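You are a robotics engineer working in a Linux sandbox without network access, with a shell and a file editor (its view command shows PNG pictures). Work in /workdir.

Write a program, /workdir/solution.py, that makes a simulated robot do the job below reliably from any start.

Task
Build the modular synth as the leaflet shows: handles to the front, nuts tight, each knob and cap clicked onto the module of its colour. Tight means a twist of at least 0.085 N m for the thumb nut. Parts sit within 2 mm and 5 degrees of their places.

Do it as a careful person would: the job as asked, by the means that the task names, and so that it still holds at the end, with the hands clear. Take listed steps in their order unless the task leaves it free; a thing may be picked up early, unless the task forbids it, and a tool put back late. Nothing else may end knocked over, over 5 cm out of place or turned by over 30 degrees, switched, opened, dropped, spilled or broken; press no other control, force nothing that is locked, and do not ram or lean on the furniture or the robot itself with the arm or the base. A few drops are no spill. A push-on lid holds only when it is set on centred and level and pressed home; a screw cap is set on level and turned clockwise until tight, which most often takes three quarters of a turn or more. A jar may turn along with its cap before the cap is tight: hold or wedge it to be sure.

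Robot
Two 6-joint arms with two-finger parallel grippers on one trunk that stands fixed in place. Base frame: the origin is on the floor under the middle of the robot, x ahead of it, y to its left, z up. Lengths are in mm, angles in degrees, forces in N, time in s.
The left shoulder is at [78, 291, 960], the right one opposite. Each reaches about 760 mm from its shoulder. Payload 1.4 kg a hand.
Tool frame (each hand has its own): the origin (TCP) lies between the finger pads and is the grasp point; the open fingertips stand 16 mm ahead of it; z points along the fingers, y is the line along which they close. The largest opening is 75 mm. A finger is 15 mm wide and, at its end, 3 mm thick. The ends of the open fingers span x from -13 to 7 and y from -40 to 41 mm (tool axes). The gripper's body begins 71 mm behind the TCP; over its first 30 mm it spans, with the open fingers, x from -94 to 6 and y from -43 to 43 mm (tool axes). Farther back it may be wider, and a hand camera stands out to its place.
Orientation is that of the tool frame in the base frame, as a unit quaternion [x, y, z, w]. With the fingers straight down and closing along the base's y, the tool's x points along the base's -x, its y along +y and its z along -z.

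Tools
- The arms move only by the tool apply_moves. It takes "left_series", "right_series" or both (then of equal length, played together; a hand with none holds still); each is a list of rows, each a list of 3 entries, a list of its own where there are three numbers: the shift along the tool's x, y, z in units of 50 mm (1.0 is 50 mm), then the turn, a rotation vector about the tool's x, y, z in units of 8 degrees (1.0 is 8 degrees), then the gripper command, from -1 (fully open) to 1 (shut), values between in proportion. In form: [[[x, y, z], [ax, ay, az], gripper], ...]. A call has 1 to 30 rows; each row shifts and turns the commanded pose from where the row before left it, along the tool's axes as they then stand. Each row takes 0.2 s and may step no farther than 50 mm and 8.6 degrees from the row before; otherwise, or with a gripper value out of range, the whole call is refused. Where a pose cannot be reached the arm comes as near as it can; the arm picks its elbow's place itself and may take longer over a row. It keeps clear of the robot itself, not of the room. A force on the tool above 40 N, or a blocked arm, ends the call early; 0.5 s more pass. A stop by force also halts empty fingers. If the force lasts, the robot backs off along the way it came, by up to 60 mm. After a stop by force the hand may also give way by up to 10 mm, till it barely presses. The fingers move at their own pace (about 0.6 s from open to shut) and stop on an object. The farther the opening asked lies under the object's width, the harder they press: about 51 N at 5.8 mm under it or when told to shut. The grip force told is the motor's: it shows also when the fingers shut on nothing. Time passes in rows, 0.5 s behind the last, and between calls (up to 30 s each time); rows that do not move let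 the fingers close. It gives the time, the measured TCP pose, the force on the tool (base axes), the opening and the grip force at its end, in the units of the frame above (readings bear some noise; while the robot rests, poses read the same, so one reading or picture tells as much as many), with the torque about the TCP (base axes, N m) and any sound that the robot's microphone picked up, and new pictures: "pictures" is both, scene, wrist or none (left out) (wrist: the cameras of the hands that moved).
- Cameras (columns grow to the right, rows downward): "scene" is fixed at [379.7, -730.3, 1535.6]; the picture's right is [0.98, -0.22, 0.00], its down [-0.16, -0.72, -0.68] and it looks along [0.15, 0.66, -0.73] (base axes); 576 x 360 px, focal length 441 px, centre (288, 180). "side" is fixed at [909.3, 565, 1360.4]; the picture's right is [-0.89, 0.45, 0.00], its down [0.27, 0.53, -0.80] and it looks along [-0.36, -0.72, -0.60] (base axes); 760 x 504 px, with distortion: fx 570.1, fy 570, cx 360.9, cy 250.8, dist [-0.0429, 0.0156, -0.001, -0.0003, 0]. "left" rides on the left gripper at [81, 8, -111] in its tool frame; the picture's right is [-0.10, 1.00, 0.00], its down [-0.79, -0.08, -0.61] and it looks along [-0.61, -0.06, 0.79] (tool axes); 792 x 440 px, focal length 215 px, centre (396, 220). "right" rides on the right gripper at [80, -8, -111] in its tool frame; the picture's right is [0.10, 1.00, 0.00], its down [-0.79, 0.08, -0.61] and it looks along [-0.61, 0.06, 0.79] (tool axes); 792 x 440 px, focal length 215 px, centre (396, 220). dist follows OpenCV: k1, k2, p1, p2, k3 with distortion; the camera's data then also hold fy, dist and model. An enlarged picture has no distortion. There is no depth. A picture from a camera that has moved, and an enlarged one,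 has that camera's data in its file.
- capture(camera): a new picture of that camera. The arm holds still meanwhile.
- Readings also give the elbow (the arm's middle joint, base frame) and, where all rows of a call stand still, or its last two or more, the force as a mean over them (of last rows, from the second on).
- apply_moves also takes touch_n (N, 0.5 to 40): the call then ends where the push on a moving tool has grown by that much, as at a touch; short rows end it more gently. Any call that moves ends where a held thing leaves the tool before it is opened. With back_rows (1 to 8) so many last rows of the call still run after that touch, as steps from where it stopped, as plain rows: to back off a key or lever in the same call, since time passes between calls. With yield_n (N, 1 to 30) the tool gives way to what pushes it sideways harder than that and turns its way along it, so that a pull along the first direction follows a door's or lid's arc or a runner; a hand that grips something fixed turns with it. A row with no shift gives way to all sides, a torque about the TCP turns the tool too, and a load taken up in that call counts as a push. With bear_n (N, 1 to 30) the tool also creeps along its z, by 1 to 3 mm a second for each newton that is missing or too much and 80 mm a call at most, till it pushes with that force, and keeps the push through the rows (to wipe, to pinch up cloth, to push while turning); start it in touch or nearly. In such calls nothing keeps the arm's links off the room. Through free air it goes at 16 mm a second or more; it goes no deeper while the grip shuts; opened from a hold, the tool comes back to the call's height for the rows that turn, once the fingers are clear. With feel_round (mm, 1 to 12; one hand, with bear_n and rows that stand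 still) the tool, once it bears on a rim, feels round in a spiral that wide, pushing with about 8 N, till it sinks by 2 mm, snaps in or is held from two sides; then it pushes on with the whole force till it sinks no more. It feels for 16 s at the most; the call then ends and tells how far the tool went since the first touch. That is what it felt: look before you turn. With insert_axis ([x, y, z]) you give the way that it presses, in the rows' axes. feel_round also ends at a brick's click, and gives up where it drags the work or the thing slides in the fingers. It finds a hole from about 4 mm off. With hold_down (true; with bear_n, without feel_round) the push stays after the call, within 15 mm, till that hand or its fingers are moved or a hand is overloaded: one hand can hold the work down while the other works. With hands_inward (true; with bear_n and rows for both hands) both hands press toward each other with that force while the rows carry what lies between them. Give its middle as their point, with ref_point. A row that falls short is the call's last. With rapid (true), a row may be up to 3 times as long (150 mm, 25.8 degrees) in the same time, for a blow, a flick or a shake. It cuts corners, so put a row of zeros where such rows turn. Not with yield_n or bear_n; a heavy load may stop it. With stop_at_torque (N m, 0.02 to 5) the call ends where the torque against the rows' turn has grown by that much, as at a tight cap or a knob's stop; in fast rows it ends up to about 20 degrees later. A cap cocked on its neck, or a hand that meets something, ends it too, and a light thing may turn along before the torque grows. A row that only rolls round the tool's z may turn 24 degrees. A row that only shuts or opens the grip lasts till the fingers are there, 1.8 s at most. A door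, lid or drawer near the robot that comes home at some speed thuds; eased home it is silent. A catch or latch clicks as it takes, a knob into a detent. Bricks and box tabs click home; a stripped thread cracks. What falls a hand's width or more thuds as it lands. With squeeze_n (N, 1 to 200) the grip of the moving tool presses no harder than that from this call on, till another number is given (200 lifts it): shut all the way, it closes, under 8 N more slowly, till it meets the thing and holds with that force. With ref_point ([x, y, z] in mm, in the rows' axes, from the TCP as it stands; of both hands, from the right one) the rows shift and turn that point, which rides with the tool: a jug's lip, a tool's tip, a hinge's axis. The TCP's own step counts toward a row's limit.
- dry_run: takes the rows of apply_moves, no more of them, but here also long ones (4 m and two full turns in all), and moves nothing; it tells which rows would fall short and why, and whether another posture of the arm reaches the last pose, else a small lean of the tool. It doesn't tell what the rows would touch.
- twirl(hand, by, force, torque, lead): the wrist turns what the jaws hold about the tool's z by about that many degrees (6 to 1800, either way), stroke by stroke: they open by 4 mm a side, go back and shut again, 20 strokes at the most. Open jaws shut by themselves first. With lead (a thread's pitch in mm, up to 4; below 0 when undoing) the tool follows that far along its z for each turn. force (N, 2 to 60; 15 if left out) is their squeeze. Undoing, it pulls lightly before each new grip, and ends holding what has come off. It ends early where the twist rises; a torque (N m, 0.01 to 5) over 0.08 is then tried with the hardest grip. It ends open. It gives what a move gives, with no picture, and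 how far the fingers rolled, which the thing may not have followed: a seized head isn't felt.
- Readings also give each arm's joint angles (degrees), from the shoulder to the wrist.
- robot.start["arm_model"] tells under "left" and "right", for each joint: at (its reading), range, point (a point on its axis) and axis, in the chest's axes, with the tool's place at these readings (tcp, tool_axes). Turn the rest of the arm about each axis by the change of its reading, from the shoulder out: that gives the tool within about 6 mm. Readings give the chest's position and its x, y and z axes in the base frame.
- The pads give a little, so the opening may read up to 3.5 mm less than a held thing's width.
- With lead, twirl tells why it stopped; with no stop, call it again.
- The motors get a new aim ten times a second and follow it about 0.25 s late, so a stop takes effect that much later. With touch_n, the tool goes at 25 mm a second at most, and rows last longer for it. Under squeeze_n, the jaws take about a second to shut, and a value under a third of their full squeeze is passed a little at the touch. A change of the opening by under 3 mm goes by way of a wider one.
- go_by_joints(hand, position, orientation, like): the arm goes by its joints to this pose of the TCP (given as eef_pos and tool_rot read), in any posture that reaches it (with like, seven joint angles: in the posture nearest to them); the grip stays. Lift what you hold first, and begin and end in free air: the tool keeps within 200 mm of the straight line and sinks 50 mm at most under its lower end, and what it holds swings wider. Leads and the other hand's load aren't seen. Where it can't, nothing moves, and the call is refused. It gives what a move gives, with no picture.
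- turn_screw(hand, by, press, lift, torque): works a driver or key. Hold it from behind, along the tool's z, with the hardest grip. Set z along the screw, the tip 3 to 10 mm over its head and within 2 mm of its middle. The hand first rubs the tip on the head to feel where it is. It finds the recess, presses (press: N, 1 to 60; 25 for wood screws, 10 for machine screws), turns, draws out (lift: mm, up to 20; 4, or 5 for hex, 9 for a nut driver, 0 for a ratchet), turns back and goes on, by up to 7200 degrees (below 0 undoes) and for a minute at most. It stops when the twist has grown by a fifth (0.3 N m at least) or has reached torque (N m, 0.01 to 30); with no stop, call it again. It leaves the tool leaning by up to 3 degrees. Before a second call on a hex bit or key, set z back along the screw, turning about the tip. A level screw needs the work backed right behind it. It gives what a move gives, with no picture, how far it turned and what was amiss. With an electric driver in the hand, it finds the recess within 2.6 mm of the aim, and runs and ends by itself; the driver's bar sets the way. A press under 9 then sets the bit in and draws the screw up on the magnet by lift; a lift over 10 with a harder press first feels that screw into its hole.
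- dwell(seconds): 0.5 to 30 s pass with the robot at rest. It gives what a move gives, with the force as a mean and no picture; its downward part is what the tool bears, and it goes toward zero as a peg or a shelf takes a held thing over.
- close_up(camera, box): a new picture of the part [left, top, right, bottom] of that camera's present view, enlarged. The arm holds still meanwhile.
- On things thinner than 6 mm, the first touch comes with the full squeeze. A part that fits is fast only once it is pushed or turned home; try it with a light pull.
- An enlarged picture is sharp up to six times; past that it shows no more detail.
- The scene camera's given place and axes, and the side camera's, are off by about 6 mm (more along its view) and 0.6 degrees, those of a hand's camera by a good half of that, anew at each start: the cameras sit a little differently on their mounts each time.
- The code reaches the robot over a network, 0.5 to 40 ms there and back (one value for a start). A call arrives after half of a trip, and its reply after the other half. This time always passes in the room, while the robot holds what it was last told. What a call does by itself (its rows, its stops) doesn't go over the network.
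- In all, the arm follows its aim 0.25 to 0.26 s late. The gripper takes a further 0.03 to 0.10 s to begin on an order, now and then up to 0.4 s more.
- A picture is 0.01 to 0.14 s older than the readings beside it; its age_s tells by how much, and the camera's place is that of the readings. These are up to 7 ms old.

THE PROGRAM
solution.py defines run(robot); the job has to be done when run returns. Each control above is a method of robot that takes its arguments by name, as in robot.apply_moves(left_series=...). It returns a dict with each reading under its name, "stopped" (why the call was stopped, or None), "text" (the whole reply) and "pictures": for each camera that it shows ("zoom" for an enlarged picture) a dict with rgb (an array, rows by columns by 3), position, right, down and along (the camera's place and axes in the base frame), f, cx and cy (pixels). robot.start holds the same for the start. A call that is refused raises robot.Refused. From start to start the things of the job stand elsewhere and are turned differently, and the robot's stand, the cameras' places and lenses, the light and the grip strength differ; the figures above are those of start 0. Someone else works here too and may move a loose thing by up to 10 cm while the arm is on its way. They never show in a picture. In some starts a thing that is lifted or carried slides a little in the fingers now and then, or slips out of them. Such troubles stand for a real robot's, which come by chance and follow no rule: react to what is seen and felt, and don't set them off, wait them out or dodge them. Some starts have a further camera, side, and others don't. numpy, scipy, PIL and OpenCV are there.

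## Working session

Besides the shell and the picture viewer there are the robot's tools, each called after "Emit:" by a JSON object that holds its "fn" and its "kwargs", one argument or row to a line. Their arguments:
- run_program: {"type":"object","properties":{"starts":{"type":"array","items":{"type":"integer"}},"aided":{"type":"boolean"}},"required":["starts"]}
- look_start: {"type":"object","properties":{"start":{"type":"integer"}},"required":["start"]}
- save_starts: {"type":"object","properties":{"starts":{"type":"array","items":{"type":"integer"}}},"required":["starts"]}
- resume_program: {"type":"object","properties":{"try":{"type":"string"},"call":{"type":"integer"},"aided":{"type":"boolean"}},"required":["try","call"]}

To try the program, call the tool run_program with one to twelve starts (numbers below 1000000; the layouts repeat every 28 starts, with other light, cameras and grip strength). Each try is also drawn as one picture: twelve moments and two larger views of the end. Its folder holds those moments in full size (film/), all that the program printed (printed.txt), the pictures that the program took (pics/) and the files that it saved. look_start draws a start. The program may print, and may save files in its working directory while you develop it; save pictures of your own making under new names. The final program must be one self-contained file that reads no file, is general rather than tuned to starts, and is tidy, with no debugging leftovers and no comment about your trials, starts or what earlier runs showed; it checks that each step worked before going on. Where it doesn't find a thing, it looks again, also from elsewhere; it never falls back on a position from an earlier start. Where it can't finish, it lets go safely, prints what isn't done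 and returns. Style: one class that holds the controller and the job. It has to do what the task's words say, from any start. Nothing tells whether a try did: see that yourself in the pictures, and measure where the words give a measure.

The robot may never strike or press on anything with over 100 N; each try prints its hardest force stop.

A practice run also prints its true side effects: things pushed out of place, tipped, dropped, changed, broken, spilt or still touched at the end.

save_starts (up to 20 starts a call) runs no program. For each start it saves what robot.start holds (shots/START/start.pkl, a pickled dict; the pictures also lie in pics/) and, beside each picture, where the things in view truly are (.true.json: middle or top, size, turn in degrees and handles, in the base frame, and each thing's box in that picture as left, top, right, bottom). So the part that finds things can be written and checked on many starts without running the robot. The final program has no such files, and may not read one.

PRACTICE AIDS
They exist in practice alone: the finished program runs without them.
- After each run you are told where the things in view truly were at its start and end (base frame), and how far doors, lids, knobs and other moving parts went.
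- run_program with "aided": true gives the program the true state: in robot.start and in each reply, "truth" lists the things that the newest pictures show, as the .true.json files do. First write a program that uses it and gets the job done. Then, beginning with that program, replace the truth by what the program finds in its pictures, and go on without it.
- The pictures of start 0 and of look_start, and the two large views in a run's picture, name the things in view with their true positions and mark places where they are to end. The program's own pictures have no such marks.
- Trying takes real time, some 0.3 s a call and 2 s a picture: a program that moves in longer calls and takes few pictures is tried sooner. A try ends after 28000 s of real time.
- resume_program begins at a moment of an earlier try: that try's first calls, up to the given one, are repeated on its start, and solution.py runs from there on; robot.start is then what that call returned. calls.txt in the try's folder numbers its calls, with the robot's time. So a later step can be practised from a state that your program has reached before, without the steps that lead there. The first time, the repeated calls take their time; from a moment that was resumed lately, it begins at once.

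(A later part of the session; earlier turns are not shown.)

```bash
cd /workdir && cat src/j_hands.py
```

```text
    # ------------------------------------------------------------ handling

    def hover(self, arm, thing, tool, height, within):
        """Steers by sight to a height over a tool pose that is given in a thing's frame."""
        for count in range(6):
            self.move(arm, [up(self.where(thing) @ tool, height)], pace=6, lead=0.7 if count else 1)
            insist(self.push(arm) < 3 * TOUCH, f"something is in the way to the {thing.name}")
            self.track(arm, thing)
            miss = gap(up(self.where(thing) @ tool, height), self.where(arm.tool))
            if max(norm(miss[:2]) / within, abs(miss[2]) / 2.2) < max(1, count / 2.5):
                return
        raise RuntimeError(f"the hand doesn't get to the {thing.name}")

    def lower(self, arm, goal, height):
        """Steps down from a height over a goal till something bears the tool; tells the height that it got to."""
        while True:
            self.move(arm, [up(goal, height)], pace=2, rest=0)
            reached = self.where(arm.tool)[2, 3] - goal[2, 3]
            if self.push(arm) > TOUCH + 2 * (reached > 1.5) or height < -7:
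                return reached
            height -= 1.5 if self.push(arm) > TOUCH - 1 else 3

    def press(self, arm, force):
        self.send(arm, np.linspace(arm.aim, arm.angles + force * lead_to_press(arm.angles), 4)[1:], rest=1)

    def straddle(self, arm, thing, grip):
        """Brings the open fingers round a thing."""
        arm.opening = grip.width + SPARE
        self.travel(arm, up(self.where(thing) @ grip.pose, 42))
        self.loosen(self.footing(thing), 1.5 * SLIDE)
        self.track(arm, thing)
        self.hover(arm, thing, grip.pose, 17, within=2.5)
        self.hover(arm, thing, grip.pose, 1, within=1.8)

    def grasp(self, arm, thing, grip):
        self.straddle(arm, thing, grip)
        self.jaws(arm, 0)
        insist(-4 < self.width(arm) - grip.width < 3, f"the fingers didn't close on the {thing.name}")
        self.hand_over(thing, arm.tool, [0.7, 2, 0.7, 1, 1, 2])

    def pick(self, plan):
        self.grasp(plan.arm, plan.thing, plan.grip)
        plan.arm.held = plan.thing
        self.rise(plan.arm, 14)
        self.track(plan.arm, plan.thing)

    def let_go(self, arm, height=28):
        """Eases off, opens and lifts the hand clear."""
        self.send(arm, [arm.angles])
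        arm.held = None
        self.jaws(arm, self.width(arm) + 7)
        self.rise(arm, height - 10, pace=4)
        arm.opening = min(arm.opening + 20, 75)
        self.rise(arm, 10)

    def leave_on_table(self, arm, thing):
        pose = self.where(thing)
        self.attach(thing, self.table, level(*pose[:2, 3], 0, yaw_of(pose)), [2, 2, 0.2, 0.1, 0.1, 2])
        self.let_go(arm)

    def set_down(self, arm, rests):
        """Stands the held thing on the table, at the best of some rests."""
        thing = arm.held
        rest = self.best_of(arm, rests)
        self.travel(arm, up(rest @ inv(thing.local), 25))
        height = 4 if self.follow(arm, thing) else 20
        self.move(arm, [up(rest @ inv(thing.local), height + 4)], pace=6, rest=0)
        if self.lower(arm, rest @ inv(thing.local), height - 3) > height + 3:
            self.bare &= ~grown(footprint(carry(rest, thing.shape.corners)), 10)
            raise RuntimeError(f"something lies where the {thing.name} was to be set down")
        self.leave_on_table(arm, thing)

    def shift(self, plan):
        self.pick(plan)
        self.set_down(plan.arm, plan.rest[None])
        self.track(plan.arm, plan.thing)

    def stand_up(self, plan):
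        """Gives a part that has tipped over a quarter turn towards upright, and looks how it has settled."""
        self.pick(plan)
        self.set_down(plan.arm, self.righting_rests(plan.thing))
        plan.thing.parent = self.lost
        self.survey(least=1, near=self.where(plan.thing)[:3, 3])

    def spare(self, name):
        return [part for part in self.named(name) if self.placed(part) and all(part is not step.part for step in self.steps)]

    def fetch(self, step):
        """Gets a part for a step into a hand that can fit it, by way of the table if need be; tells the arm."""
        for count in range(9):
            parts, seat = self.spare(step.name), self.where(step.host) @ step.seat
            parts = [part for part in parts if part.parent.kind] or parts  # one that lies on the synth may be in the way
            insist(parts, f"no {step.name} is found")
            plan = min((self.plan(part, seat, REGRIP * 1.5 ** count) for part in parts), key=lambda plan: plan.cost)
            insist(np.isfinite(plan.cost), f"no hand can bring the {step.name} to its seat")
            if plan.rest is not None:
                self.shift(plan)
            elif plan.thing.kind.righting is not None:
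                self.stand_up(plan)
            else:
                self.pick(plan)
                return plan.arm
        raise RuntimeError(f"no good grip on the {step.name} is found")

    def misfit(self, part, step):
        """How far a part is beside its seat, and how far above it, at its worst end."""
        pose = inv(self.where(step.host) @ step.seat) @ self.where(part)
        pose = min(pose @ part.kind.spins, key=lambda pose: abs(yaw_of(pose)))
        ends = np.outer([-0.45, 0.45], np.diag(part.kind.face)[np.argmax(part.kind.face)]) * (not part.kind.round)
        offsets = carry(pose, ends) - ends
        return np.array([norm(offsets[:, :2], axis=1).max(), offsets[:, 2].max()])

    def on_seat(self, part, step):
        """Whether a part has gone onto its pins, stud or shaft, though perhaps not all the way."""
        beside, above = self.misfit(part, step)
        return beside < 2.2 and above < (6 if part.kind.small else 4.3)

    def insert(self, arm, step):
        """Lowers the held part onto its seat. Where it lands on a rim, it is lifted and aimed anew."""
        part, host, entry = arm.held, step.host, arm.held.kind.entry
        seat = inv(self.where(host)) @ self.best_of(arm, (self.where(host) @ step.seat)[None])
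        self.travel(arm, up(self.where(host) @ seat @ inv(part.local), 32 if part.kind.small else 48))
        self.loosen(self.case, SLIDE)
        self.track(arm, host, part)
        if host is not self.case:
            self.loosen(host, SEATED)
            self.measure(arm, host)
        bias = np.zeros(3)
        for count in range(8):
            if not part.kind.small and not count:
                self.hover(arm, host, seat @ inv(part.local), entry + 24, within=2.5)
            self.hover(arm, host, seat @ inv(part.local), entry + 5, within=1.0)
            self.track(arm, part)
            goal = frame(bias) @ self.where(host) @ seat @ inv(part.local)
            self.lower(arm, goal, entry - 1)
            if not self.snapped():
                self.track(arm, host, part)
            if self.snapped() or self.on_seat(part, step):
                step.part, arm.held = part, None
                if part.kind.small and not self.snapped():
                    return self.hand_over(part, host, LOOSE)
                return self.attach(part, host, seat, SEATED)
            miss = gap(self.where(part), self.where(host) @ seat)[:2]
            bias[:2] = np.clip(0.7 * bias[:2] - 0.5 * miss + self.chance.normal(0, 0.08 * count, 2), -2, 2)
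            self.move(arm, [up(self.where(arm.tool), 7), up(goal, entry + 14)], pace=3)
            self.loosen(arm.joints, np.full(6, 0.1 * count))
            self.track(arm, host, part)
        raise RuntimeError(f"the {part.name} doesn't go onto its seat")

    def snapped(self):
        return self.heard.rfind("snap") > self.heard.rfind("pop")

    def click(self, arm):
        """Presses a knob or a cap, harder and harder, till it snaps home."""
        for force in (10, 14, 19, 25, 31):
            if not self.snapped():
                self.press(arm, force)

    def start_thread(self, arm, nut):
        """Turns a nut that has just been set on its stud as far as the arm can follow."""
        place = self.where(nut)
        tools = up(place, -1.5) @ nut.kind.spins[1:9] @ inv(place) @ self.where(arm.tool)
        costs = self.crowding(tools, self.strain(arm, tools), 7, self.terrain(but=nut))
        count = np.cumprod(costs < 25).sum()
        if count:
            self.move(arm, tools[:count], pace=10)

    def stroke(self, arm, tools):
        """Spins a nut through tool poses, or till it resists; tells the twist that it took to run freely, if it did."""
        arm.opening = 0
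        self.move(arm, tools[1:], pace=10, wait=1, squeeze_n=28, rapid=True, stop_at_torque=1.5 * TIGHT)
        friction = None if self.reading["stopped"] else self.twist(arm)
        self.wind_back(arm, tools)
        return friction

    def last_stroke(self, arm, tools, twist, squeeze):
        """Turns a nut in small steps till it bears a twist, and lets go under that load; tells whether it bore it.

        A stop by torque won't do for this: the hand then springs back, and may take the nut along.
        """
        self.jaws(arm, 0, squeeze)
        for tool in [tool for start, end in zip(tools, tools[1:]) for tool in between(start, end, 10, 3.1)]:
            self.move(arm, [tool], pace=10, rest=0)
            if borne := self.twist(arm) > twist:
                break
        self.jaws(arm, 26)
        self.wind_back(arm, tools)
        return borne

    def wind_back(self, arm, tools):
        reached = norm(turn_of(inv(self.where(arm.tool)) @ tools[1:]), axis=1).argmin()
        arm.opening = 26
        self.move(arm, tools[reached::-1], pace=10, rest=0, wait=1, squeeze_n=200, rapid=True)

    def tighten(self, step):
        """Turns a nut, stroke by stroke, till it is down and bears well over the twist asked for; tells the arm."""
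        nut = step.part
        arm, grips = self.plan_strokes(nut)
        self.straddle(arm, nut, Record(pose=grips[0], width=nut.kind.face[0]))
        self.inspect(arm, step)
        frictions, squeeze = [0.1], 36
        for _ in range(11 * len(nut.kind.spins) // (len(grips) - 1)):
            friction = self.stroke(arm, self.where(nut) @ grips)
            self.loosen(nut, [0, 0, 0.5, 0, 0, 0])
            self.track(arm, nut)
            if friction is not None and friction < np.median(frictions) + TIGHT:
                frictions.append(friction)
                continue
            self.hover(arm, nut, grips[0], 0, within=1.8)
            if self.last_stroke(arm, self.where(nut) @ grips, np.median(frictions) + 1.8 * TIGHT, squeeze):
                return arm
            squeeze += 4
            self.track(arm, nut)
        raise RuntimeError("the nut doesn't get tight")
```

```bash
cd /workdir && cat src/k_job.py src/debug.py
```

```text
    # ------------------------------------------------------------ the steps

    def get_ready(self):
        for arm in self.arms:
            for lookout in LOOKOUTS:
                self.travel(arm, self.station(arm, *lookout))
                if self.find_fingers(arm):
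                    break
        self.survey(least=4)

    def stow(self, thing, place):
        """Moves a thing out of the lane, to where it will be handy once the case stands at its place."""
        seat = min((place @ self.seat_in_case(step) for step in self.steps if step.name == thing.name),
                   key=lambda seat: norm(seat[:3, 3] - self.where(thing)[:3, 3]))
        plan = self.plan(thing, seat, direct=False)
        insist(np.isfinite(plan.cost), f"there is no room for the {thing.name}")
        self.shift(plan)

    def place_case(self):
        """Slides the case to where the hands can work on it, after clearing its way."""
        insist(self.placed(self.case), "the case is not found")
        plan, self.bench = self.plan_case(), self.where(self.case)
        if plan.arm:
            self.lane = self.lane_to(plan.place)
            for thing in sorted(self.standing_in(self.lane), key=lambda thing: -thing.shape.size):
                self.stow(thing, plan.place)
            self.grasp(plan.arm, self.case, plan.grip)
            self.track(plan.arm, self.case)
            way = (plan.place - self.where(self.case))[:2, 3]
            way *= 1 + 20 / norm(way)  # the wrist gives way by so much
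            self.move(plan.arm, [level(*way, 0.5) @ self.where(plan.arm.tool)], pace=6)
            self.follow(plan.arm, self.case)
            self.leave_on_table(plan.arm, self.case)
            self.lane = TRUNK < 0
            self.track(plan.arm, self.case)
            self.bench = self.where(self.case)

    def mount(self, step):
        """Puts a part on its seat, makes it fast there and checks that it sits right."""
        if not self.placed(self.case) or norm(gap(self.where(self.case), self.bench)[:3]) > 35:
            self.place_case()
        for part in self.spare(step.name):
            if not step.part and part.kind.righting is None and self.on_seat(part, step):
                step.part = part
                self.hand_over(part, step.host, 3 * LOOSE)
        if not step.part:
            arm = self.fetch(step)
            self.heard = ""
            self.insert(arm, step)
            if step.name == "nut":
                self.start_thread(arm, step.part)
                self.let_go(arm)
        elif step.name != "nut":
            arm = self.take_again(step.part)
        if step.name == "nut":
            arm = self.tighten(step)
        elif step.host is not self.case:
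            self.click(arm)
        self.let_go(arm)
        if not self.snapped():
            self.inspect(arm, step)
            insist(step.host is self.case, f"the {step.name} hasn't clicked")
            insist(self.misfit(step.part, step)[1] < 2, f"the {step.name} is not home")
        step.done = True

    def take_again(self, part):
        """Grips a part that is on its seat but not home, and presses it; tells the arm."""
        plan = self.plan(part, self.where(part), regrip=np.inf)
        insist(np.isfinite(plan.cost), f"no hand reaches the {part.name}")
        self.straddle(plan.arm, part, plan.grip)
        self.jaws(plan.arm, 0)
        self.press(plan.arm, 7)
        return plan.arm

    def inspect(self, arm, step):
        part = step.part
        if not (self.find_on_host(arm, part) and self.on_seat(part, step)):
            self.unseat(part)
            raise RuntimeError(f"the {part.name} is not on its seat")

    def empty_hands(self):
        for arm in self.arms:
            if arm.held and self.width(arm) > 5:
                self.rise(arm, 15)
                self.set_down(arm, self.free_rests(arm.held, self.covered(but=arm.held)))
            elif self.case.parent is arm.tool:
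                self.leave_on_table(arm, self.case)
            elif not arm.parked:
                if arm.held:
                    arm.held.parent = None
                self.let_go(arm)

    def recover(self):
        self.lane = TRUNK < 0
        busy = min(self.arms, key=lambda arm: arm.parked)
        place = self.where(busy.tool)[:3, 3]
        self.loosen(busy.base, [2, 2, 2, 0.1, 0.1, 0.1])
        self.loosen(busy.joints, np.full(6, 0.3))
        self.empty_hands()
        self.survey(least=1, near=place)

    def attempt(self, action, *arguments):
        """Does a step; after a setback it takes stock and tries again. Tells whether the step is done."""
        for count in range(7):
            try:
                if count:
                    self.recover()
                action(*arguments)
                return True
            except Exception as trouble:
                print(f"Setback: {trouble}.")
        return False

    def withdraw(self):
        self.empty_hands()
        for arm in self.arms:
            self.park(arm)

    def build(self):
        if self.attempt(self.get_ready):
            self.attempt(self.place_case)
            all(step.done or self.attempt(self.mount, step) for step in self.steps)
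        self.attempt(self.withdraw)
        left = [step.name for step in self.steps if not step.done]
        print("Not done: " + ", ".join(left) if left else "The synth is built.")

# ================= DEV ONLY
import pickle, traceback, time, os, sys, zlib, base64
np.set_printoptions(precision=2,suppress=True,linewidth=220)
_OUT=open('o.txt','w'); _LOGF=open('log.pkl','wb'); _N=[0]; _B=[None]; _T0=time.time(); _CALLS=[]; _NC=[0]
def say(*a):
    print(f"{_B[0].reading['clock']:.0f}" if _B[0] else '',*a,file=_OUT); _OUT.flush()
def p6(T): return np.r_[T[:3,3],turn_of(T)].round(1)
def hl(T): return f"{T[:3,3].round()} h{np.degrees(np.arctan2(-T[0,1],T[1,1])):.0f} l{-np.degrees(np.arcsin(np.clip(T[2,0],-1,1))):.0f}"
def _pack(v):
    return dict(png=cv2.imencode('.jpg',v.rgb,[cv2.IMWRITE_JPEG_QUALITY,92,cv2.IMWRITE_JPEG_SAMPLING_FACTOR,cv2.IMWRITE_JPEG_SAMPLING_FACTOR_444])[1],f=v.f,centre=v.centre)
def _log(**e):
    pickle.dump(e,_LOGF);_LOGF.flush();_N[0]+=1
def _wrap(name,before=None,after=None):
    if not hasattr(SynthBuilder,name): return
    f=getattr(SynthBuilder,name)
    def g(self,*a,**k):
        _B[0]=self
        if before: before(self,*a,**k)
        r=f(self,*a,**k)
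        if after: after(self,r,*a,**k)
        return r
    setattr(SynthBuilder,name,g)
def _match(self,fit,arm,thing,*a,**k):
    guess,_,S=self.expect(arm,thing);cam=self.where(arm.camera);st=gap(fit.pose,guess)
    say(f'  #{_N[0]}',arm.hand[0],_nm(thing),'' if fit.good else 'BAD',f'sh {fit.share:.2f} n {fit.seen:.0f} sur {np.sqrt(st@inv(S)@st):.1f}','d',gap(cam@fit.pose,cam@guess).round(1))
    views=[m[0] for m in fit.marks] or [_V[0]]
    _log(t=self.reading['clock'],hand=arm.hand,name=thing.name,views=[_pack(v) for v in views],marks=[(i,pixels(m[0],carry(fit.pose,m[1].points)).astype(np.float32),m[3]) for i,m in enumerate(fit.marks)],pose=fit.pose,guess=guess,S=S,cam=cam,tool=self.where(arm.tool),width=self.width(arm),share=fit.share,good=fit.good,held=arm.held is thing,angles=arm.angles,aim=arm.aim,
        others=[(o.name,self.where(o)) for o in self.known(thing)],table=self.table.local[2,3])
_wrap('match',after=_match)
_V=[None]
_wrap('close_up',after=lambda s,r,*a,**k:_V.__setitem__(0,r))
def _fa(s,arm,view,height):
    if not hasattr(view,'logged'):
        view.logged=1;say(f'  #{_N[0]} wide',arm.hand)
        _log(hand=arm.hand,name='wide',views=[{**_pack(view),'png':cv2.imencode('.png',view.rgb)[1]}],marks=[],share=0,cam=s.where(arm.camera),table=s.table.local[2,3],open=np.packbits(view.open))
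_wrap('from_above',_fa)
def _take(s,r,reply):
    if reply.get('stopped'): say('STOPPED',reply['stopped'])
    if reply.get('heard'): say('HEARD',reply['heard'])
_wrap('take',after=_take)
def _send(s,r,arm,*a,**k):
    h=arm.hand;R=s.reading
    _CALLS.append(dict(t=R['clock'],hand=h,aim=arm.aim.copy(),q=arm.angles.copy(),w=np.r_[R[h+'_contact_force'],R[h+'_torque']],width=R[h+'_grip_width'],tool=s.where(arm.tool)))
_wrap('send',after=_send)
def state(b,arm,tag=''):
    r=b.reading;h=arm.hand
    say(tag,h[0],hl(b.where(arm.tool)),'F',r[h+'_contact_force'],'Tz',r[h+'_torque'][2],'w',r[h+'_grip_width'],'elb',arm.angles[2].round())
def pic(b,arm,points,tag,margin=10):
    v=b.close_up(arm,carry(inv(b.where(arm.camera)),points),margin);say(f'  #{_N[0]} pic',tag)
    _log(hand=arm.hand,name=tag,views=[_pack(v)],marks=[],share=0)
def chart(b):
    z=b.table.local[2,3];im=np.dstack([np.clip(b.clutter-z,0,100)*2+55*(b.clutter>z+1),b.bare*90+b.lane*50,np.clip(b.terrain()-z,0,70)*2+100*b.covered()]).astype(np.uint8)[::-1,::-1]
    say(f'  #{_N[0]} chart');_log(hand='',name='chart',views=[dict(png=cv2.imencode('.png',im)[1])],marks=[],share=0)
def _kinds(t): return [KINDS[t.name],*TIPPED.get(t.name,[])]
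def _nm(t): return t.name+('' if not t.kind or t.kind.righting is None else '~'+str([id(k) for k in _kinds(t)].index(id(t.kind))))
def checkpoint(b,*a,**k):
    for arm in b.arms: arm.lens.rgb=arm.lens.smooth=None;arm.tool.shape=None
    for t in b.kit: t.ki=[id(k) for k in _kinds(t)].index(id(t.kind));t.kind=t.shape=None
    open(f'ck{_NC[0]}.pkl','wb').write(zlib.compress(pickle.dumps({k:v for k,v in b.__dict__.items() if k!='robot'}),1))
    for t in b.kit: t.kind=_kinds(t)[getattr(t,'ki',0)];t.shape=t.kind.shape
    say('CHECKPOINT call',_NC[0],f'real {time.time()-_T0:.0f}')
def _survey(b,r,*a,**k):
    chart(b);say('SURVEY',[(t.name,*b.where(t)[:2,3].round().astype(int).tolist(),round(yaw_of(b.where(t)))) for t in b.known() if t.parent is b.table],'MISSING',[t.name for t in b.kit if b.missing(t)],'z',b.table.local[2,3].round(1))
_wrap('survey',after=_survey)
_wrap('read_lettering',after=lambda s,r,*a:say('  front',round(s.best_look_at_wall,2),round(yaw_of(s.case.local))))
_wrap('plan',after=lambda s,r,t,*a,**k:say('PLAN',t.name,s.where(t)[:2,3].round(),f'{r.cost:.1f}',r.arm.hand,hl(s.where(t)@r.grip.pose),'rest',None if r.rest is None else p6(r.rest)))
_wrap('plan_case',after=lambda s,r,*a:say('PLAN CASE',f'{r.cost:.1f}',p6(s.where(s.case)),'->',p6(r.place),r.arm and (r.arm.hand,hl(r.grip.pose))))
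_wrap('plan_strokes',after=lambda s,r,n:say('STROKES',r[0].hand,len(r[1]),hl(s.where(n)@r[1][0])))
_wrap('grasp',after=lambda s,r,arm,t,g:(state(s,arm,'grasped '+_nm(t).replace(' knob~','~')),say('   in hand',gap(inv(t.local),g.pose).round(1))))
_wrap('lower',after=lambda s,r,arm,at,*a,**k:state(s,arm,f'lowered {r:.1f} {gap(s.where(arm.tool),at)[:2].round(1)}'))
_M=[0]
_wrap('last_stroke',lambda s,*a:_M.__setitem__(0,len(_CALLS)),lambda s,r,arm,tools,tw,*a:say('LAST',r,f'{tw:.2f}',' '.join(f"{yaw_of(c['tool']@inv(tools[0])):.1f}:{c['w'][5]*100:.0f}" for c in _CALLS[_M[0]:])))
_wrap('stroke',after=lambda s,r,arm,*a,**k:state(s,arm,f'stroke {_CALLS[-2]["w"][5]} {"T" if r is None else "-"} {hl(_CALLS[-2]["tool"]).split("]")[1]} w {_CALLS[-2]["width"]} z {[t.part for t in s.steps if t.part and not t.done][-1].local[2,3]-54:.1f} case {p6(s.case.local)[[0,1,5]]}'))
_wrap('press',after=lambda s,r,arm,*a,**k:state(s,arm,f'press {a}'))
_wrap('misfit',after=lambda s,r,*a,**k:r[0]<20 and say('   misfit',r.round(1)))
_wrap('mount',lambda s,step:(checkpoint(s),say('=== MOUNT',step.name,step.seat[:2,3])))
_wrap('place_case',lambda s:(checkpoint(s),say('=== CASE')))
class _Abort(BaseException): pass
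_SB=[0];MAX_SETBACKS=5;MAX_REAL=3600;_print=print
def print(*a,**k):
    _print(*a,**k)
    if 'file' not in k and str(a[0]).startswith('Setback'):
        say('!!! SETBACK call',_NC[0],*a,[f.name for f in traceback.extract_tb(sys.exc_info()[2]) if f.name!='g']);_SB[0]+=1
        if sys.exc_info()[0] is not RuntimeError: say(traceback.format_exc())
        if _SB[0]>MAX_SETBACKS or time.time()-_T0>MAX_REAL: raise _Abort()
class _Robot:
    def __init__(s,r): s.r=r
    def __getattr__(s,n):
        v=getattr(s.r,n)
        if n in('start','Refused'): return v
        def f(*a,**k):
            _NC[0]+=1;return v(*a,**k)
        return f
def run(robot):
    try:
        if 'RESUME' in globals():
            b=SynthBuilder.__new__(SynthBuilder);b.__dict__.update(pickle.loads(zlib.decompress(base64.b64decode(RESUME))));b.robot=_Robot(robot);_NC[0]=RESUME_CALL
            for t in b.kit: t.kind=_kinds(t)[getattr(t,'ki',0)];t.shape=t.kind.shape
            SynthBuilder.get_ready=lambda s:None
            if any(s.done for s in b.steps) or RESUME_PLACED: SynthBuilder.place_case=lambda s:None
        else: b=SynthBuilder(_Robot(robot))
        _B[0]=b
        experiment(b) if 'experiment' in globals() else b.build()
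    except _Abort: say('ABORT')
    except Exception:
        say(traceback.format_exc()); print(traceback.format_exc()[-600:])
    finally:
        say('END calls',_NC[0],f'real {time.time()-_T0:.0f}');pickle.dump(_CALLS,open('calls.pkl','wb'))
```

```bash
cd /workdir && cat src/g_core.py
```

```text
# ---------------------------------------------------------------- the job

# Tool poses of the left arm as x, y, z, heading and lean; the right arm mirrors them.
PARKED = (230, 360, 1000, 0, 15)
LOOKOUTS = [(360, 220, 950, 0, 2), (500, 200, 960, 0, 25), (460, 60, 920, -10, 22),
            (510, 360, 920, 10, 25), (330, 110, 900, -10, 10), (350, 380, 900, 10, 10)]

SLIDE = np.array([1, 1, 0, 0, 0, 0.6])  # how a thing on the table may move unseen
SLIP = np.array([0.6, 0.4, 1.2, 1, 2, 1])  # one in the fingers
LOOSE = np.array([1, 1, 1, 1.5, 1.5, 1])  # one that was let go on the synth
SEATED = np.array([0.5, 0.5, 0.15, 0.1, 0.1, 0.35])  # one that is home
ANYWHERE = np.array([100, 100, 0.2, 0.1, 0.1, 50])
TIGHT = 0.085  # N m: the least twist of a tight nut
REGRIP = 5.0  # the cost of setting a part down on its way, on the scale of strain()


def insist(condition, trouble):
    if not condition:
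        raise RuntimeError(trouble)


class SynthBuilder:
    """The controller and the job. A step that goes wrong raises RuntimeError and is then tried anew."""

    def __init__(self, robot):
        self.robot, self.reading, self.heard = robot, robot.start, ""
        self.nodes, self.spread = [], np.zeros((0, 0))
        self.table = self.add("table", None, level(z=robot.start["chest position"][2] - 220), [0, 0, 30, 0, 0, 0])
        self.lost = self.add("lost", self.table, np.eye(4), np.zeros(6))
        self.arms = [self.new_arm(hand) for hand in SIDE]
        self.kit = [self.add(name, None, np.eye(4), ANYWHERE) for name in ["case", *(step[0] for step in LEAFLET)]]
        self.case = self.kit[0]
        self.steps = [Record(name=name, host=self.named(host)[0], seat=seat, part=None, done=False)
                      for name, host, seat in LEAFLET]
        self.seen_free = np.zeros((len(LAYERS), *TRUNK.shape), bool)
        self.wood_votes, self.clutter = 0 * TRUNK, 0 * TRUNK
        self.top = self.bare = self.lane = TRUNK < 0
        self.best_look_at_wall, self.bench = 0.0, np.eye(4)
        self.chance = np.random.default_rng(0)

    # ------------------------------------------------------------ what is where
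    # Arms, cameras and things form a tree of poses, and one Kalman filter holds the doubt about them all.
    # A thing's parent is the table, a tool or what it is mounted on; one that isn't found has none.
    # One that is no longer seen hangs under "lost", so that the arms still keep clear of its last place.

    def add(self, name, parent, local, doubt):
        kind = KINDS.get(name)
        node = Record(slot=slice(len(self.spread), len(self.spread) + 6), name=name, kind=kind, shape=kind and kind.shape)
        self.spread = np.pad(self.spread, (0, 6))
        self.nodes.append(node)
        self.attach(node, parent, local, doubt)
        return node

    def attach(self, node, parent, local, doubt):
        node.parent, node.local = parent, local
        self.spread[node.slot] = self.spread[:, node.slot] = 0
        self.loosen(node, doubt)

    def hand_over(self, thing, parent, doubt):
        self.attach(thing, parent, inv(self.where(parent)) @ self.where(thing), doubt)

    def loosen(self, node, doubt):
        """Adds doubt, given along and about the parent's axes; how a round thing is spun doesn't matter."""
        axes = both(node.local[:3, :3].T)
        axes[5] *= not (node.kind and node.kind.round)
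        self.spread[node.slot, node.slot] += axes * np.square(doubt) @ axes.T

    def new_arm(self, hand):
        picture = self.reading["pictures"][hand]
        axes = Rotation.from_matrix(np.c_[picture["right"], picture["down"], picture["along"]]).as_matrix()
        arm = Record(hand=hand, side=SIDE[hand], lens=view_of(picture), opening=75.0, held=None, parked=False)
        arm.foot = frame(self.reading["chest position"] + ARM_FOOT * [1, arm.side, 1])
        arm.aim = arm.angles = joints_of(inv(arm.foot) @ self.read_pose(arm))
        arm.base = self.add("base", None, arm.foot, [12, 12, 12, 0.5, 0.8, 0.5])
        arm.joints = self.add("joints", arm.base, np.eye(4), [0.6, 0.6, 0.6, 2.5, 2.5, 2])
        arm.joints.offsets, arm.joints.arm = np.zeros(6), arm
        arm.tool = self.add("tool", arm.joints, np.eye(4), WOBBLE)
        arm.camera = self.add("camera", arm.tool, inv(self.read_pose(arm)) @ frame(picture["position"], axes),
                              [3, 3, 4, 0.35, 0.35, 0.35])
        return arm

    def read_pose(self, arm):
        axes = Rotation.from_quat(self.reading[arm.hand + "_tool_rot"]).as_matrix()
        return frame(self.reading[arm.hand + "_eef_pos"], axes)

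    def named(self, name):
        return [thing for thing in self.kit if thing.name == name]

    def placed(self, thing):
        return not self.missing(thing) and (not thing.parent.kind or self.placed(thing.parent))

    def missing(self, thing):
        return not thing.parent or thing.parent is self.lost

    def known(self, *but):
        return [thing for thing in self.kit if self.placed(thing) and all(thing is not other for other in but)]

    def footing(self, thing):
        return thing if thing.parent is self.table else self.case

    def mounted(self, host):
        return [step.part for step in self.steps if step.part and step.host is host]

    def where(self, node):
        local = links_of(node.arm.angles + node.offsets)[2] if node.name == "joints" else node.local
        return self.where(node.parent) @ local if node.parent else local

    def slopes(self, node, place):
        """How each unknown nudges a place that rides on the node."""
        slopes = np.zeros((6, len(self.spread)))
        while node:
            if node.name == "joints":
                base = self.where(node.parent)
                points, axes, _ = links_of(node.arm.angles + node.offsets)
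                slopes[:, node.slot] = turning(carry(base, points), axes @ base[:3, :3].T, place)
            else:
                pose = self.where(node)
                slopes[:, node.slot] = np.c_[both(pose[:3, :3])[:, :3], turning(pose[:3, 3], pose[:3, :3].T, place)]
            node = node.parent
        return slopes

    def correct(self, steps):
        for node in self.nodes:
            step = steps[node.slot]
            if node.name == "joints":
                node.offsets = node.offsets + step
            else:
                node.local = node.local @ frame(step[:3], rot(step[3:]))

    def seen_from(self, arm, thing):
        return inv(self.where(arm.camera)) @ self.where(thing)

    def expect(self, arm, thing):
        """The thing's pose in the camera's frame, how the unknowns change it, and its covariance as a picture shows it."""
        guess, place = self.seen_from(arm, thing), self.where(thing)[:3, 3]
        slopes = both(self.where(arm.camera)[:3, :3].T) @ (self.slopes(thing, place) - self.slopes(arm.camera, place))
        length, breadth, _ = np.maximum(np.ptp(thing.shape.corners, axis=0), 30)
        ranging = 0.003 if thing.shape.size > 80 else 0.006
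        errors = np.c_[both(guess[:3, :3]) * [0.08, 0.08, 0.15, 25 / breadth, 25 / length, 15 / max(length, breadth)],
                       np.r_[ranging * guess[:3, 3], 0, 0, 0]]
        return guess, slopes, slopes @ self.spread @ slopes.T + errors @ errors.T

    def believe(self, arm, thing, fit):
        """Corrects all poses so that the camera sees the thing as it was fitted."""
        guess, slopes, spread = self.expect(arm, thing)
        gain = self.spread @ slopes.T @ inv(spread)
        noise = (np.eye(6) - slopes @ gain) @ gap(fit.pose, guess)
        for _ in range(3):
            surprise = gap(fit.pose, self.seen_from(arm, thing)) - noise
            self.correct(gain @ np.linalg.pinv(slopes @ gain, 0.02) @ surprise)
        self.spread -= gain @ (spread - inv(fit.trust)) @ gain.T
        self.spread = (self.spread + self.spread.T) / 2

    # ------------------------------------------------------------ measuring

    def close_up(self, arm, points, margin):
        """A close-up that frames points of the camera's frame, with a margin in mm."""
        points = (points[:, None] + margin * np.array([[1, 1, 0], [-1, -1, 0]])).reshape(-1, 3)
        places = np.clip(pixels(arm.lens, points), 0, arm.lens.size)
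        half = arm.lens.size / 2 / np.clip((arm.lens.size / (np.ptp(places, axis=0) + 1)).min(), 1.01, 6)
        middle = np.clip((places.min(0) + places.max(0)) / 2, half, arm.lens.size - half)
        reply = self.robot.close_up(camera=arm.hand, box=np.r_[middle - half, middle + half].tolist())
        self.heard += str(reply.get("heard", ""))
        return view_of(reply["pictures"]["zoom"])

    def views_of(self, arm, shape, pose, blockers, margin):
        """A close-up of the whole of a shape at a pose in the camera's frame, and of its halves if that is coarse."""
        points = outline(arm.lens, shape, pose, blockers).points
        if len(points) < 8:
            points = shape.points
        views = [self.close_up(arm, carry(pose, points), margin)]
        if views[0].f < 2.5 * arm.lens.f and margin < 12:
            length = points[:, np.ptp(points, axis=0).argmax()]
            half = length > (length.min() + length.max()) / 2
            views += [self.close_up(arm, carry(pose, part), 3) for part in (points[half], points[~half])]
        return views

    def hand_blockers(self, arm, margin):
        tool, half = self.seen_from(arm, arm.tool), self.width(arm) / 2
        return [(PALM, tool, margin)] + [(FINGERS[side], tool @ level(y=side * half), margin) for side in FINGERS]

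    def blockers(self, arm, things):
        """What may hide parts of some things from an arm's camera."""
        place = self.where(things[0])[:3, 3]
        others = [(other.shape, self.seen_from(arm, other), 2.5 if other is arm.held else -0.3) for other in self.known(*things)
                  if norm(self.where(other)[:3, 3] - place) < 60 + other.shape.size + things[0].shape.size]
        return others if things[0] is arm.tool else self.hand_blockers(arm, 0.8) + others

    def match(self, arm, thing, views=None, most=(60, 30)):
        """Fits the outline of a thing and the large parts on it, near where it is expected; most limits shift and turn."""
        guess, _, spread = self.expect(arm, thing)
        reach = min(2 + 3 * np.sqrt(np.diag(spread)[:2].max()), most[0])
        turn = min(2 * np.sqrt(guess[:3, 2] @ spread[3:, 3:] @ guess[:3, 2]), most[1])
        stride = 200 / max(thing.shape.size, 15)
        yaws = stride * np.arange(-round(turn / stride), round(turn / stride) + 1)
        parts = [part for part in self.mounted(thing) if not part.kind.small]
        shape = joined([(thing.shape, np.eye(4)), *((part.shape, part.local) for part in parts)])
        blockers = self.blockers(arm, [thing, *parts])
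        shown = views or self.views_of(arm, shape, guess, blockers, reach + 1)
        fit = locate(shown, shape, guess, inv(spread), reach, yaws, blockers)
        if reach > 11 and not views and fit.share > 0.3 and shown[0].f < 5 * arm.lens.f:
            shown = self.views_of(arm, shape, fit.pose, blockers, 6)
            fit = refine(shown, shape, fit.pose, guess, inv(spread), blockers, (8, 5, 3, 1.5, 1))
        step, enough = gap(fit.pose, guess), min(0.5 + 0.02 * reach, 0.62 if parts else 0.77)
        if "knob" in thing.name and thing.kind.righting is None and thing.parent is not self.table:
            scored(fit, ignored=KNOB_COLOURS)  # its rim hardly shows on a panel of its own colour
        fit.good = fit.share > enough and fit.seen > 30 and step @ inv(spread) @ step < 5 ** 2
        return fit

    def measure(self, arm, thing, views=None):
        fit = self.match(arm, thing, views)
        if fit.good:
            self.believe(arm, thing, fit)
        return fit.good

    def follow(self, arm, thing):
        """Measures a thing that may have moved a little since it was last seen; a mounted module goes with the case."""
        if not thing.kind.small and any(step.done and step.part is thing for step in self.steps):
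            thing = self.case
        for doubt in (0.4, 2, 6):
            if thing.parent is arm.tool:
                self.loosen(thing, doubt * SLIP)
            else:
                self.loosen(self.footing(thing), doubt * SLIDE)
                self.loosen(arm.tool, min(doubt / 2, 2) * WOBBLE)
            if self.measure(arm, thing):
                return True
        return False

    def track(self, arm, *things):
        for thing in things:
            if not self.follow(arm, thing) and not (thing.parent.kind and self.find_on_host(arm, thing)):
                if thing.parent is self.table:
                    thing.parent = self.lost
                raise RuntimeError(f"the {thing.name} is not seen where it was expected")

    def find_on_host(self, arm, part):
        """Measures how a part sits on what bears it. One that isn't fast and isn't seen there counts as gone."""
        self.track(arm, part.parent)
        for doubt in (0, 4):
            self.loosen(part, doubt * LOOSE)
            if self.measure(arm, part):
                return True
        if not any(step.done and step.part is part for step in self.steps):
            self.unseat(part)
            part.parent = None
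        return False

    def unseat(self, part):
        for step in self.steps:
            if step.part is part:
                step.part = None

    def find_fingers(self, arm):
        """Learns where the camera sits on the hand, from the fingers at three openings."""
        found = 0
        for opening in (70, 40, 14):
            self.jaws(arm, opening)
            arm.tool.shape = shape_of(finger_solids(self.width(arm)), 0.6)
            view = self.close_up(arm, carry(self.seen_from(arm, arm.tool), [[0, 0, -5]]), 6)
            found += self.measure(arm, arm.tool, [view])
        return found > 0

    # ------------------------------------------------------------ moving

    def take(self, reply):
        """Follows the readings; the farther an arm has moved, the less is known of its wobble."""
        self.reading = reply
        self.heard += str(reply.get("heard", ""))
        for arm in self.arms:
            angles = joints_of(inv(arm.foot) @ self.read_pose(arm))
            angles = np.clip(arm.angles, angles - PLAY, angles + PLAY)
            kept = 0.85 * np.exp(-norm(angles - arm.angles) / 40)
            arm.angles, arm.tool.local = angles, nudged(np.eye(4), kept * gap(arm.tool.local, np.eye(4)))
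            self.spread[arm.tool.slot] *= kept
            self.spread[:, arm.tool.slot] *= kept
            self.loosen(arm.tool, WOBBLE * np.sqrt(1 - kept ** 2))

    def width(self, arm):
        return self.reading[arm.hand + "_grip_width"]

    def push(self, arm):
        return self.reading[arm.hand + "_contact_force"][2]

    def twist(self, arm):
        return self.reading[arm.hand + "_torque"][2]

    def angles_for(self, arm, poses, straightest=LOWEST_JOINTS[2]):
        return joints_of(inv(self.where(arm.base)) @ poses, straightest + arm.joints.offsets[2]) - arm.joints.offsets

    def pose_at(self, arm, angles):
        return self.where(arm.base) @ links_of(angles + arm.joints.offsets)[2]

    def send(self, arm, aims, rest=0, **options):
        """Plays rows that take the motors through aims, given as joint angles, and then rows of rest."""
        path = [arm.aim]
        for aim in aims:
            path += list(np.linspace(path[-1], aim, rows_for(path[-1], aim, "rapid" in options) + 1)[1:])
        path += path[-1:] * rest
        for first in range(0, len(path) - 1, 30):
            part = path[first:first + 31]
            steps = [inv(links_of(a)[2]) @ links_of(b)[2] for a, b in zip(part, part[1:])]
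            rows = [[(step[:3, 3] / 50).round(9).tolist(), (turn_of(step) / 8).round(9).tolist(), 1 - arm.opening / 37.5]
                    for step in steps]
            self.take(self.robot.apply_moves(**{arm.hand + "_series": rows}, **options))
            stop = self.reading["stopped"]
            arm.aim = arm.angles if stop else part[-1]
            if stop and "stop_at_torque" in options and "force" not in stop:
                return
            insist(not stop, f"the {arm.hand} arm was stopped: {stop}")

    def move(self, arm, route, pace, rest=1, lead=1.0, wait=0, **options):
        """Takes the tool along a route at so many mm a row; each joint's aim leads it by its dead band."""
        stops, turn = [self.where(arm.tool), *route], 18 if "rapid" in options else 7.6
        poses = np.array([pose for a, b in zip(stops, stops[1:]) for pose in between(a, b, pace, turn)])
        path = np.clip(self.angles_for(arm, poses @ inv(arm.tool.local)), LOWEST_JOINTS - 3, HIGHEST_JOINTS + 3)
        ahead, aims = np.clip(arm.aim - arm.angles, -DEAD_BAND, DEAD_BAND), [arm.aim] * wait
        for angles, step in zip(path, np.diff([arm.angles, *path], axis=0)):
            ahead = ahead + lead * np.minimum(abs(step) / (0.6 * DEAD_BAND), 1) * (np.sign(step) * DEAD_BAND - ahead)
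            aims.append(angles + ahead)
        self.send(arm, aims, rest, **options)
        if self.push(arm) < TOUCH and (arm.opening or arm.held):
            # The motors' true aims drift, but in free air they lie within the dead bands.
            drift = np.clip(arm.aim, arm.angles - DEAD_BAND, arm.angles + DEAD_BAND) - arm.aim
            arm.aim = arm.aim + drift - 0.6 * np.clip(drift, -0.5, 0.5)

    def jaws(self, arm, opening, squeeze=200):
        arm.opening = min(opening, 75)
        self.send(arm, [], rest=1, squeeze_n=squeeze)

    def rise(self, arm, height, pace=5):
        self.move(arm, [up(self.where(arm.tool), height)], pace)

    def travel(self, arm, goal):
        """Takes the tool up, across and down to a goal, with the other arm out of the way."""
        for other in self.arms:
            if other is not arm:
                self.park(other)
        arm.parked = False
        self.cross(arm, goal)

    def cross(self, arm, goal):
        ends = np.array([self.where(arm.tool), goal])
        straightest = np.minimum(self.angles_for(arm, ends)[:, 2], 50)
        terrain = grown(np.maximum(self.terrain(but=arm.held), self.clutter), 12)
        cloud = hand_cloud(round(max(arm.opening, self.width(arm))))
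        if arm.held:
            cloud = np.vstack([cloud, carry(arm.held.local, arm.held.kind.cloud)])
        for height in self.table.local[2, 3] + np.arange(50, 250, 15):
            ends[:, 2, 3] = np.maximum(ends[:, 2, 3], height)
            first, last = np.clip(self.angles_for(arm, ends, straightest), LOWEST_JOINTS, HIGHEST_JOINTS)
            count = 2 * int(norm((last - first) * [1, 1, 1, 0.5, 0.5, 0.5]) / 4.5) + 3
            path = np.array([self.pose_at(arm, angles) for angles in np.linspace(first, last, count)])
            if headroom(terrain, path, cloud).min() > 12:
                break
        self.move(arm, [*path[::2], goal], pace=38)

    def station(self, arm, x, y, z, heading, lean):
        return tool_at((x, y * arm.side, z), heading * arm.side, lean)

    def park(self, arm):
        if not arm.parked:
            self.cross(arm, self.station(arm, *PARKED))
            arm.parked = True
```

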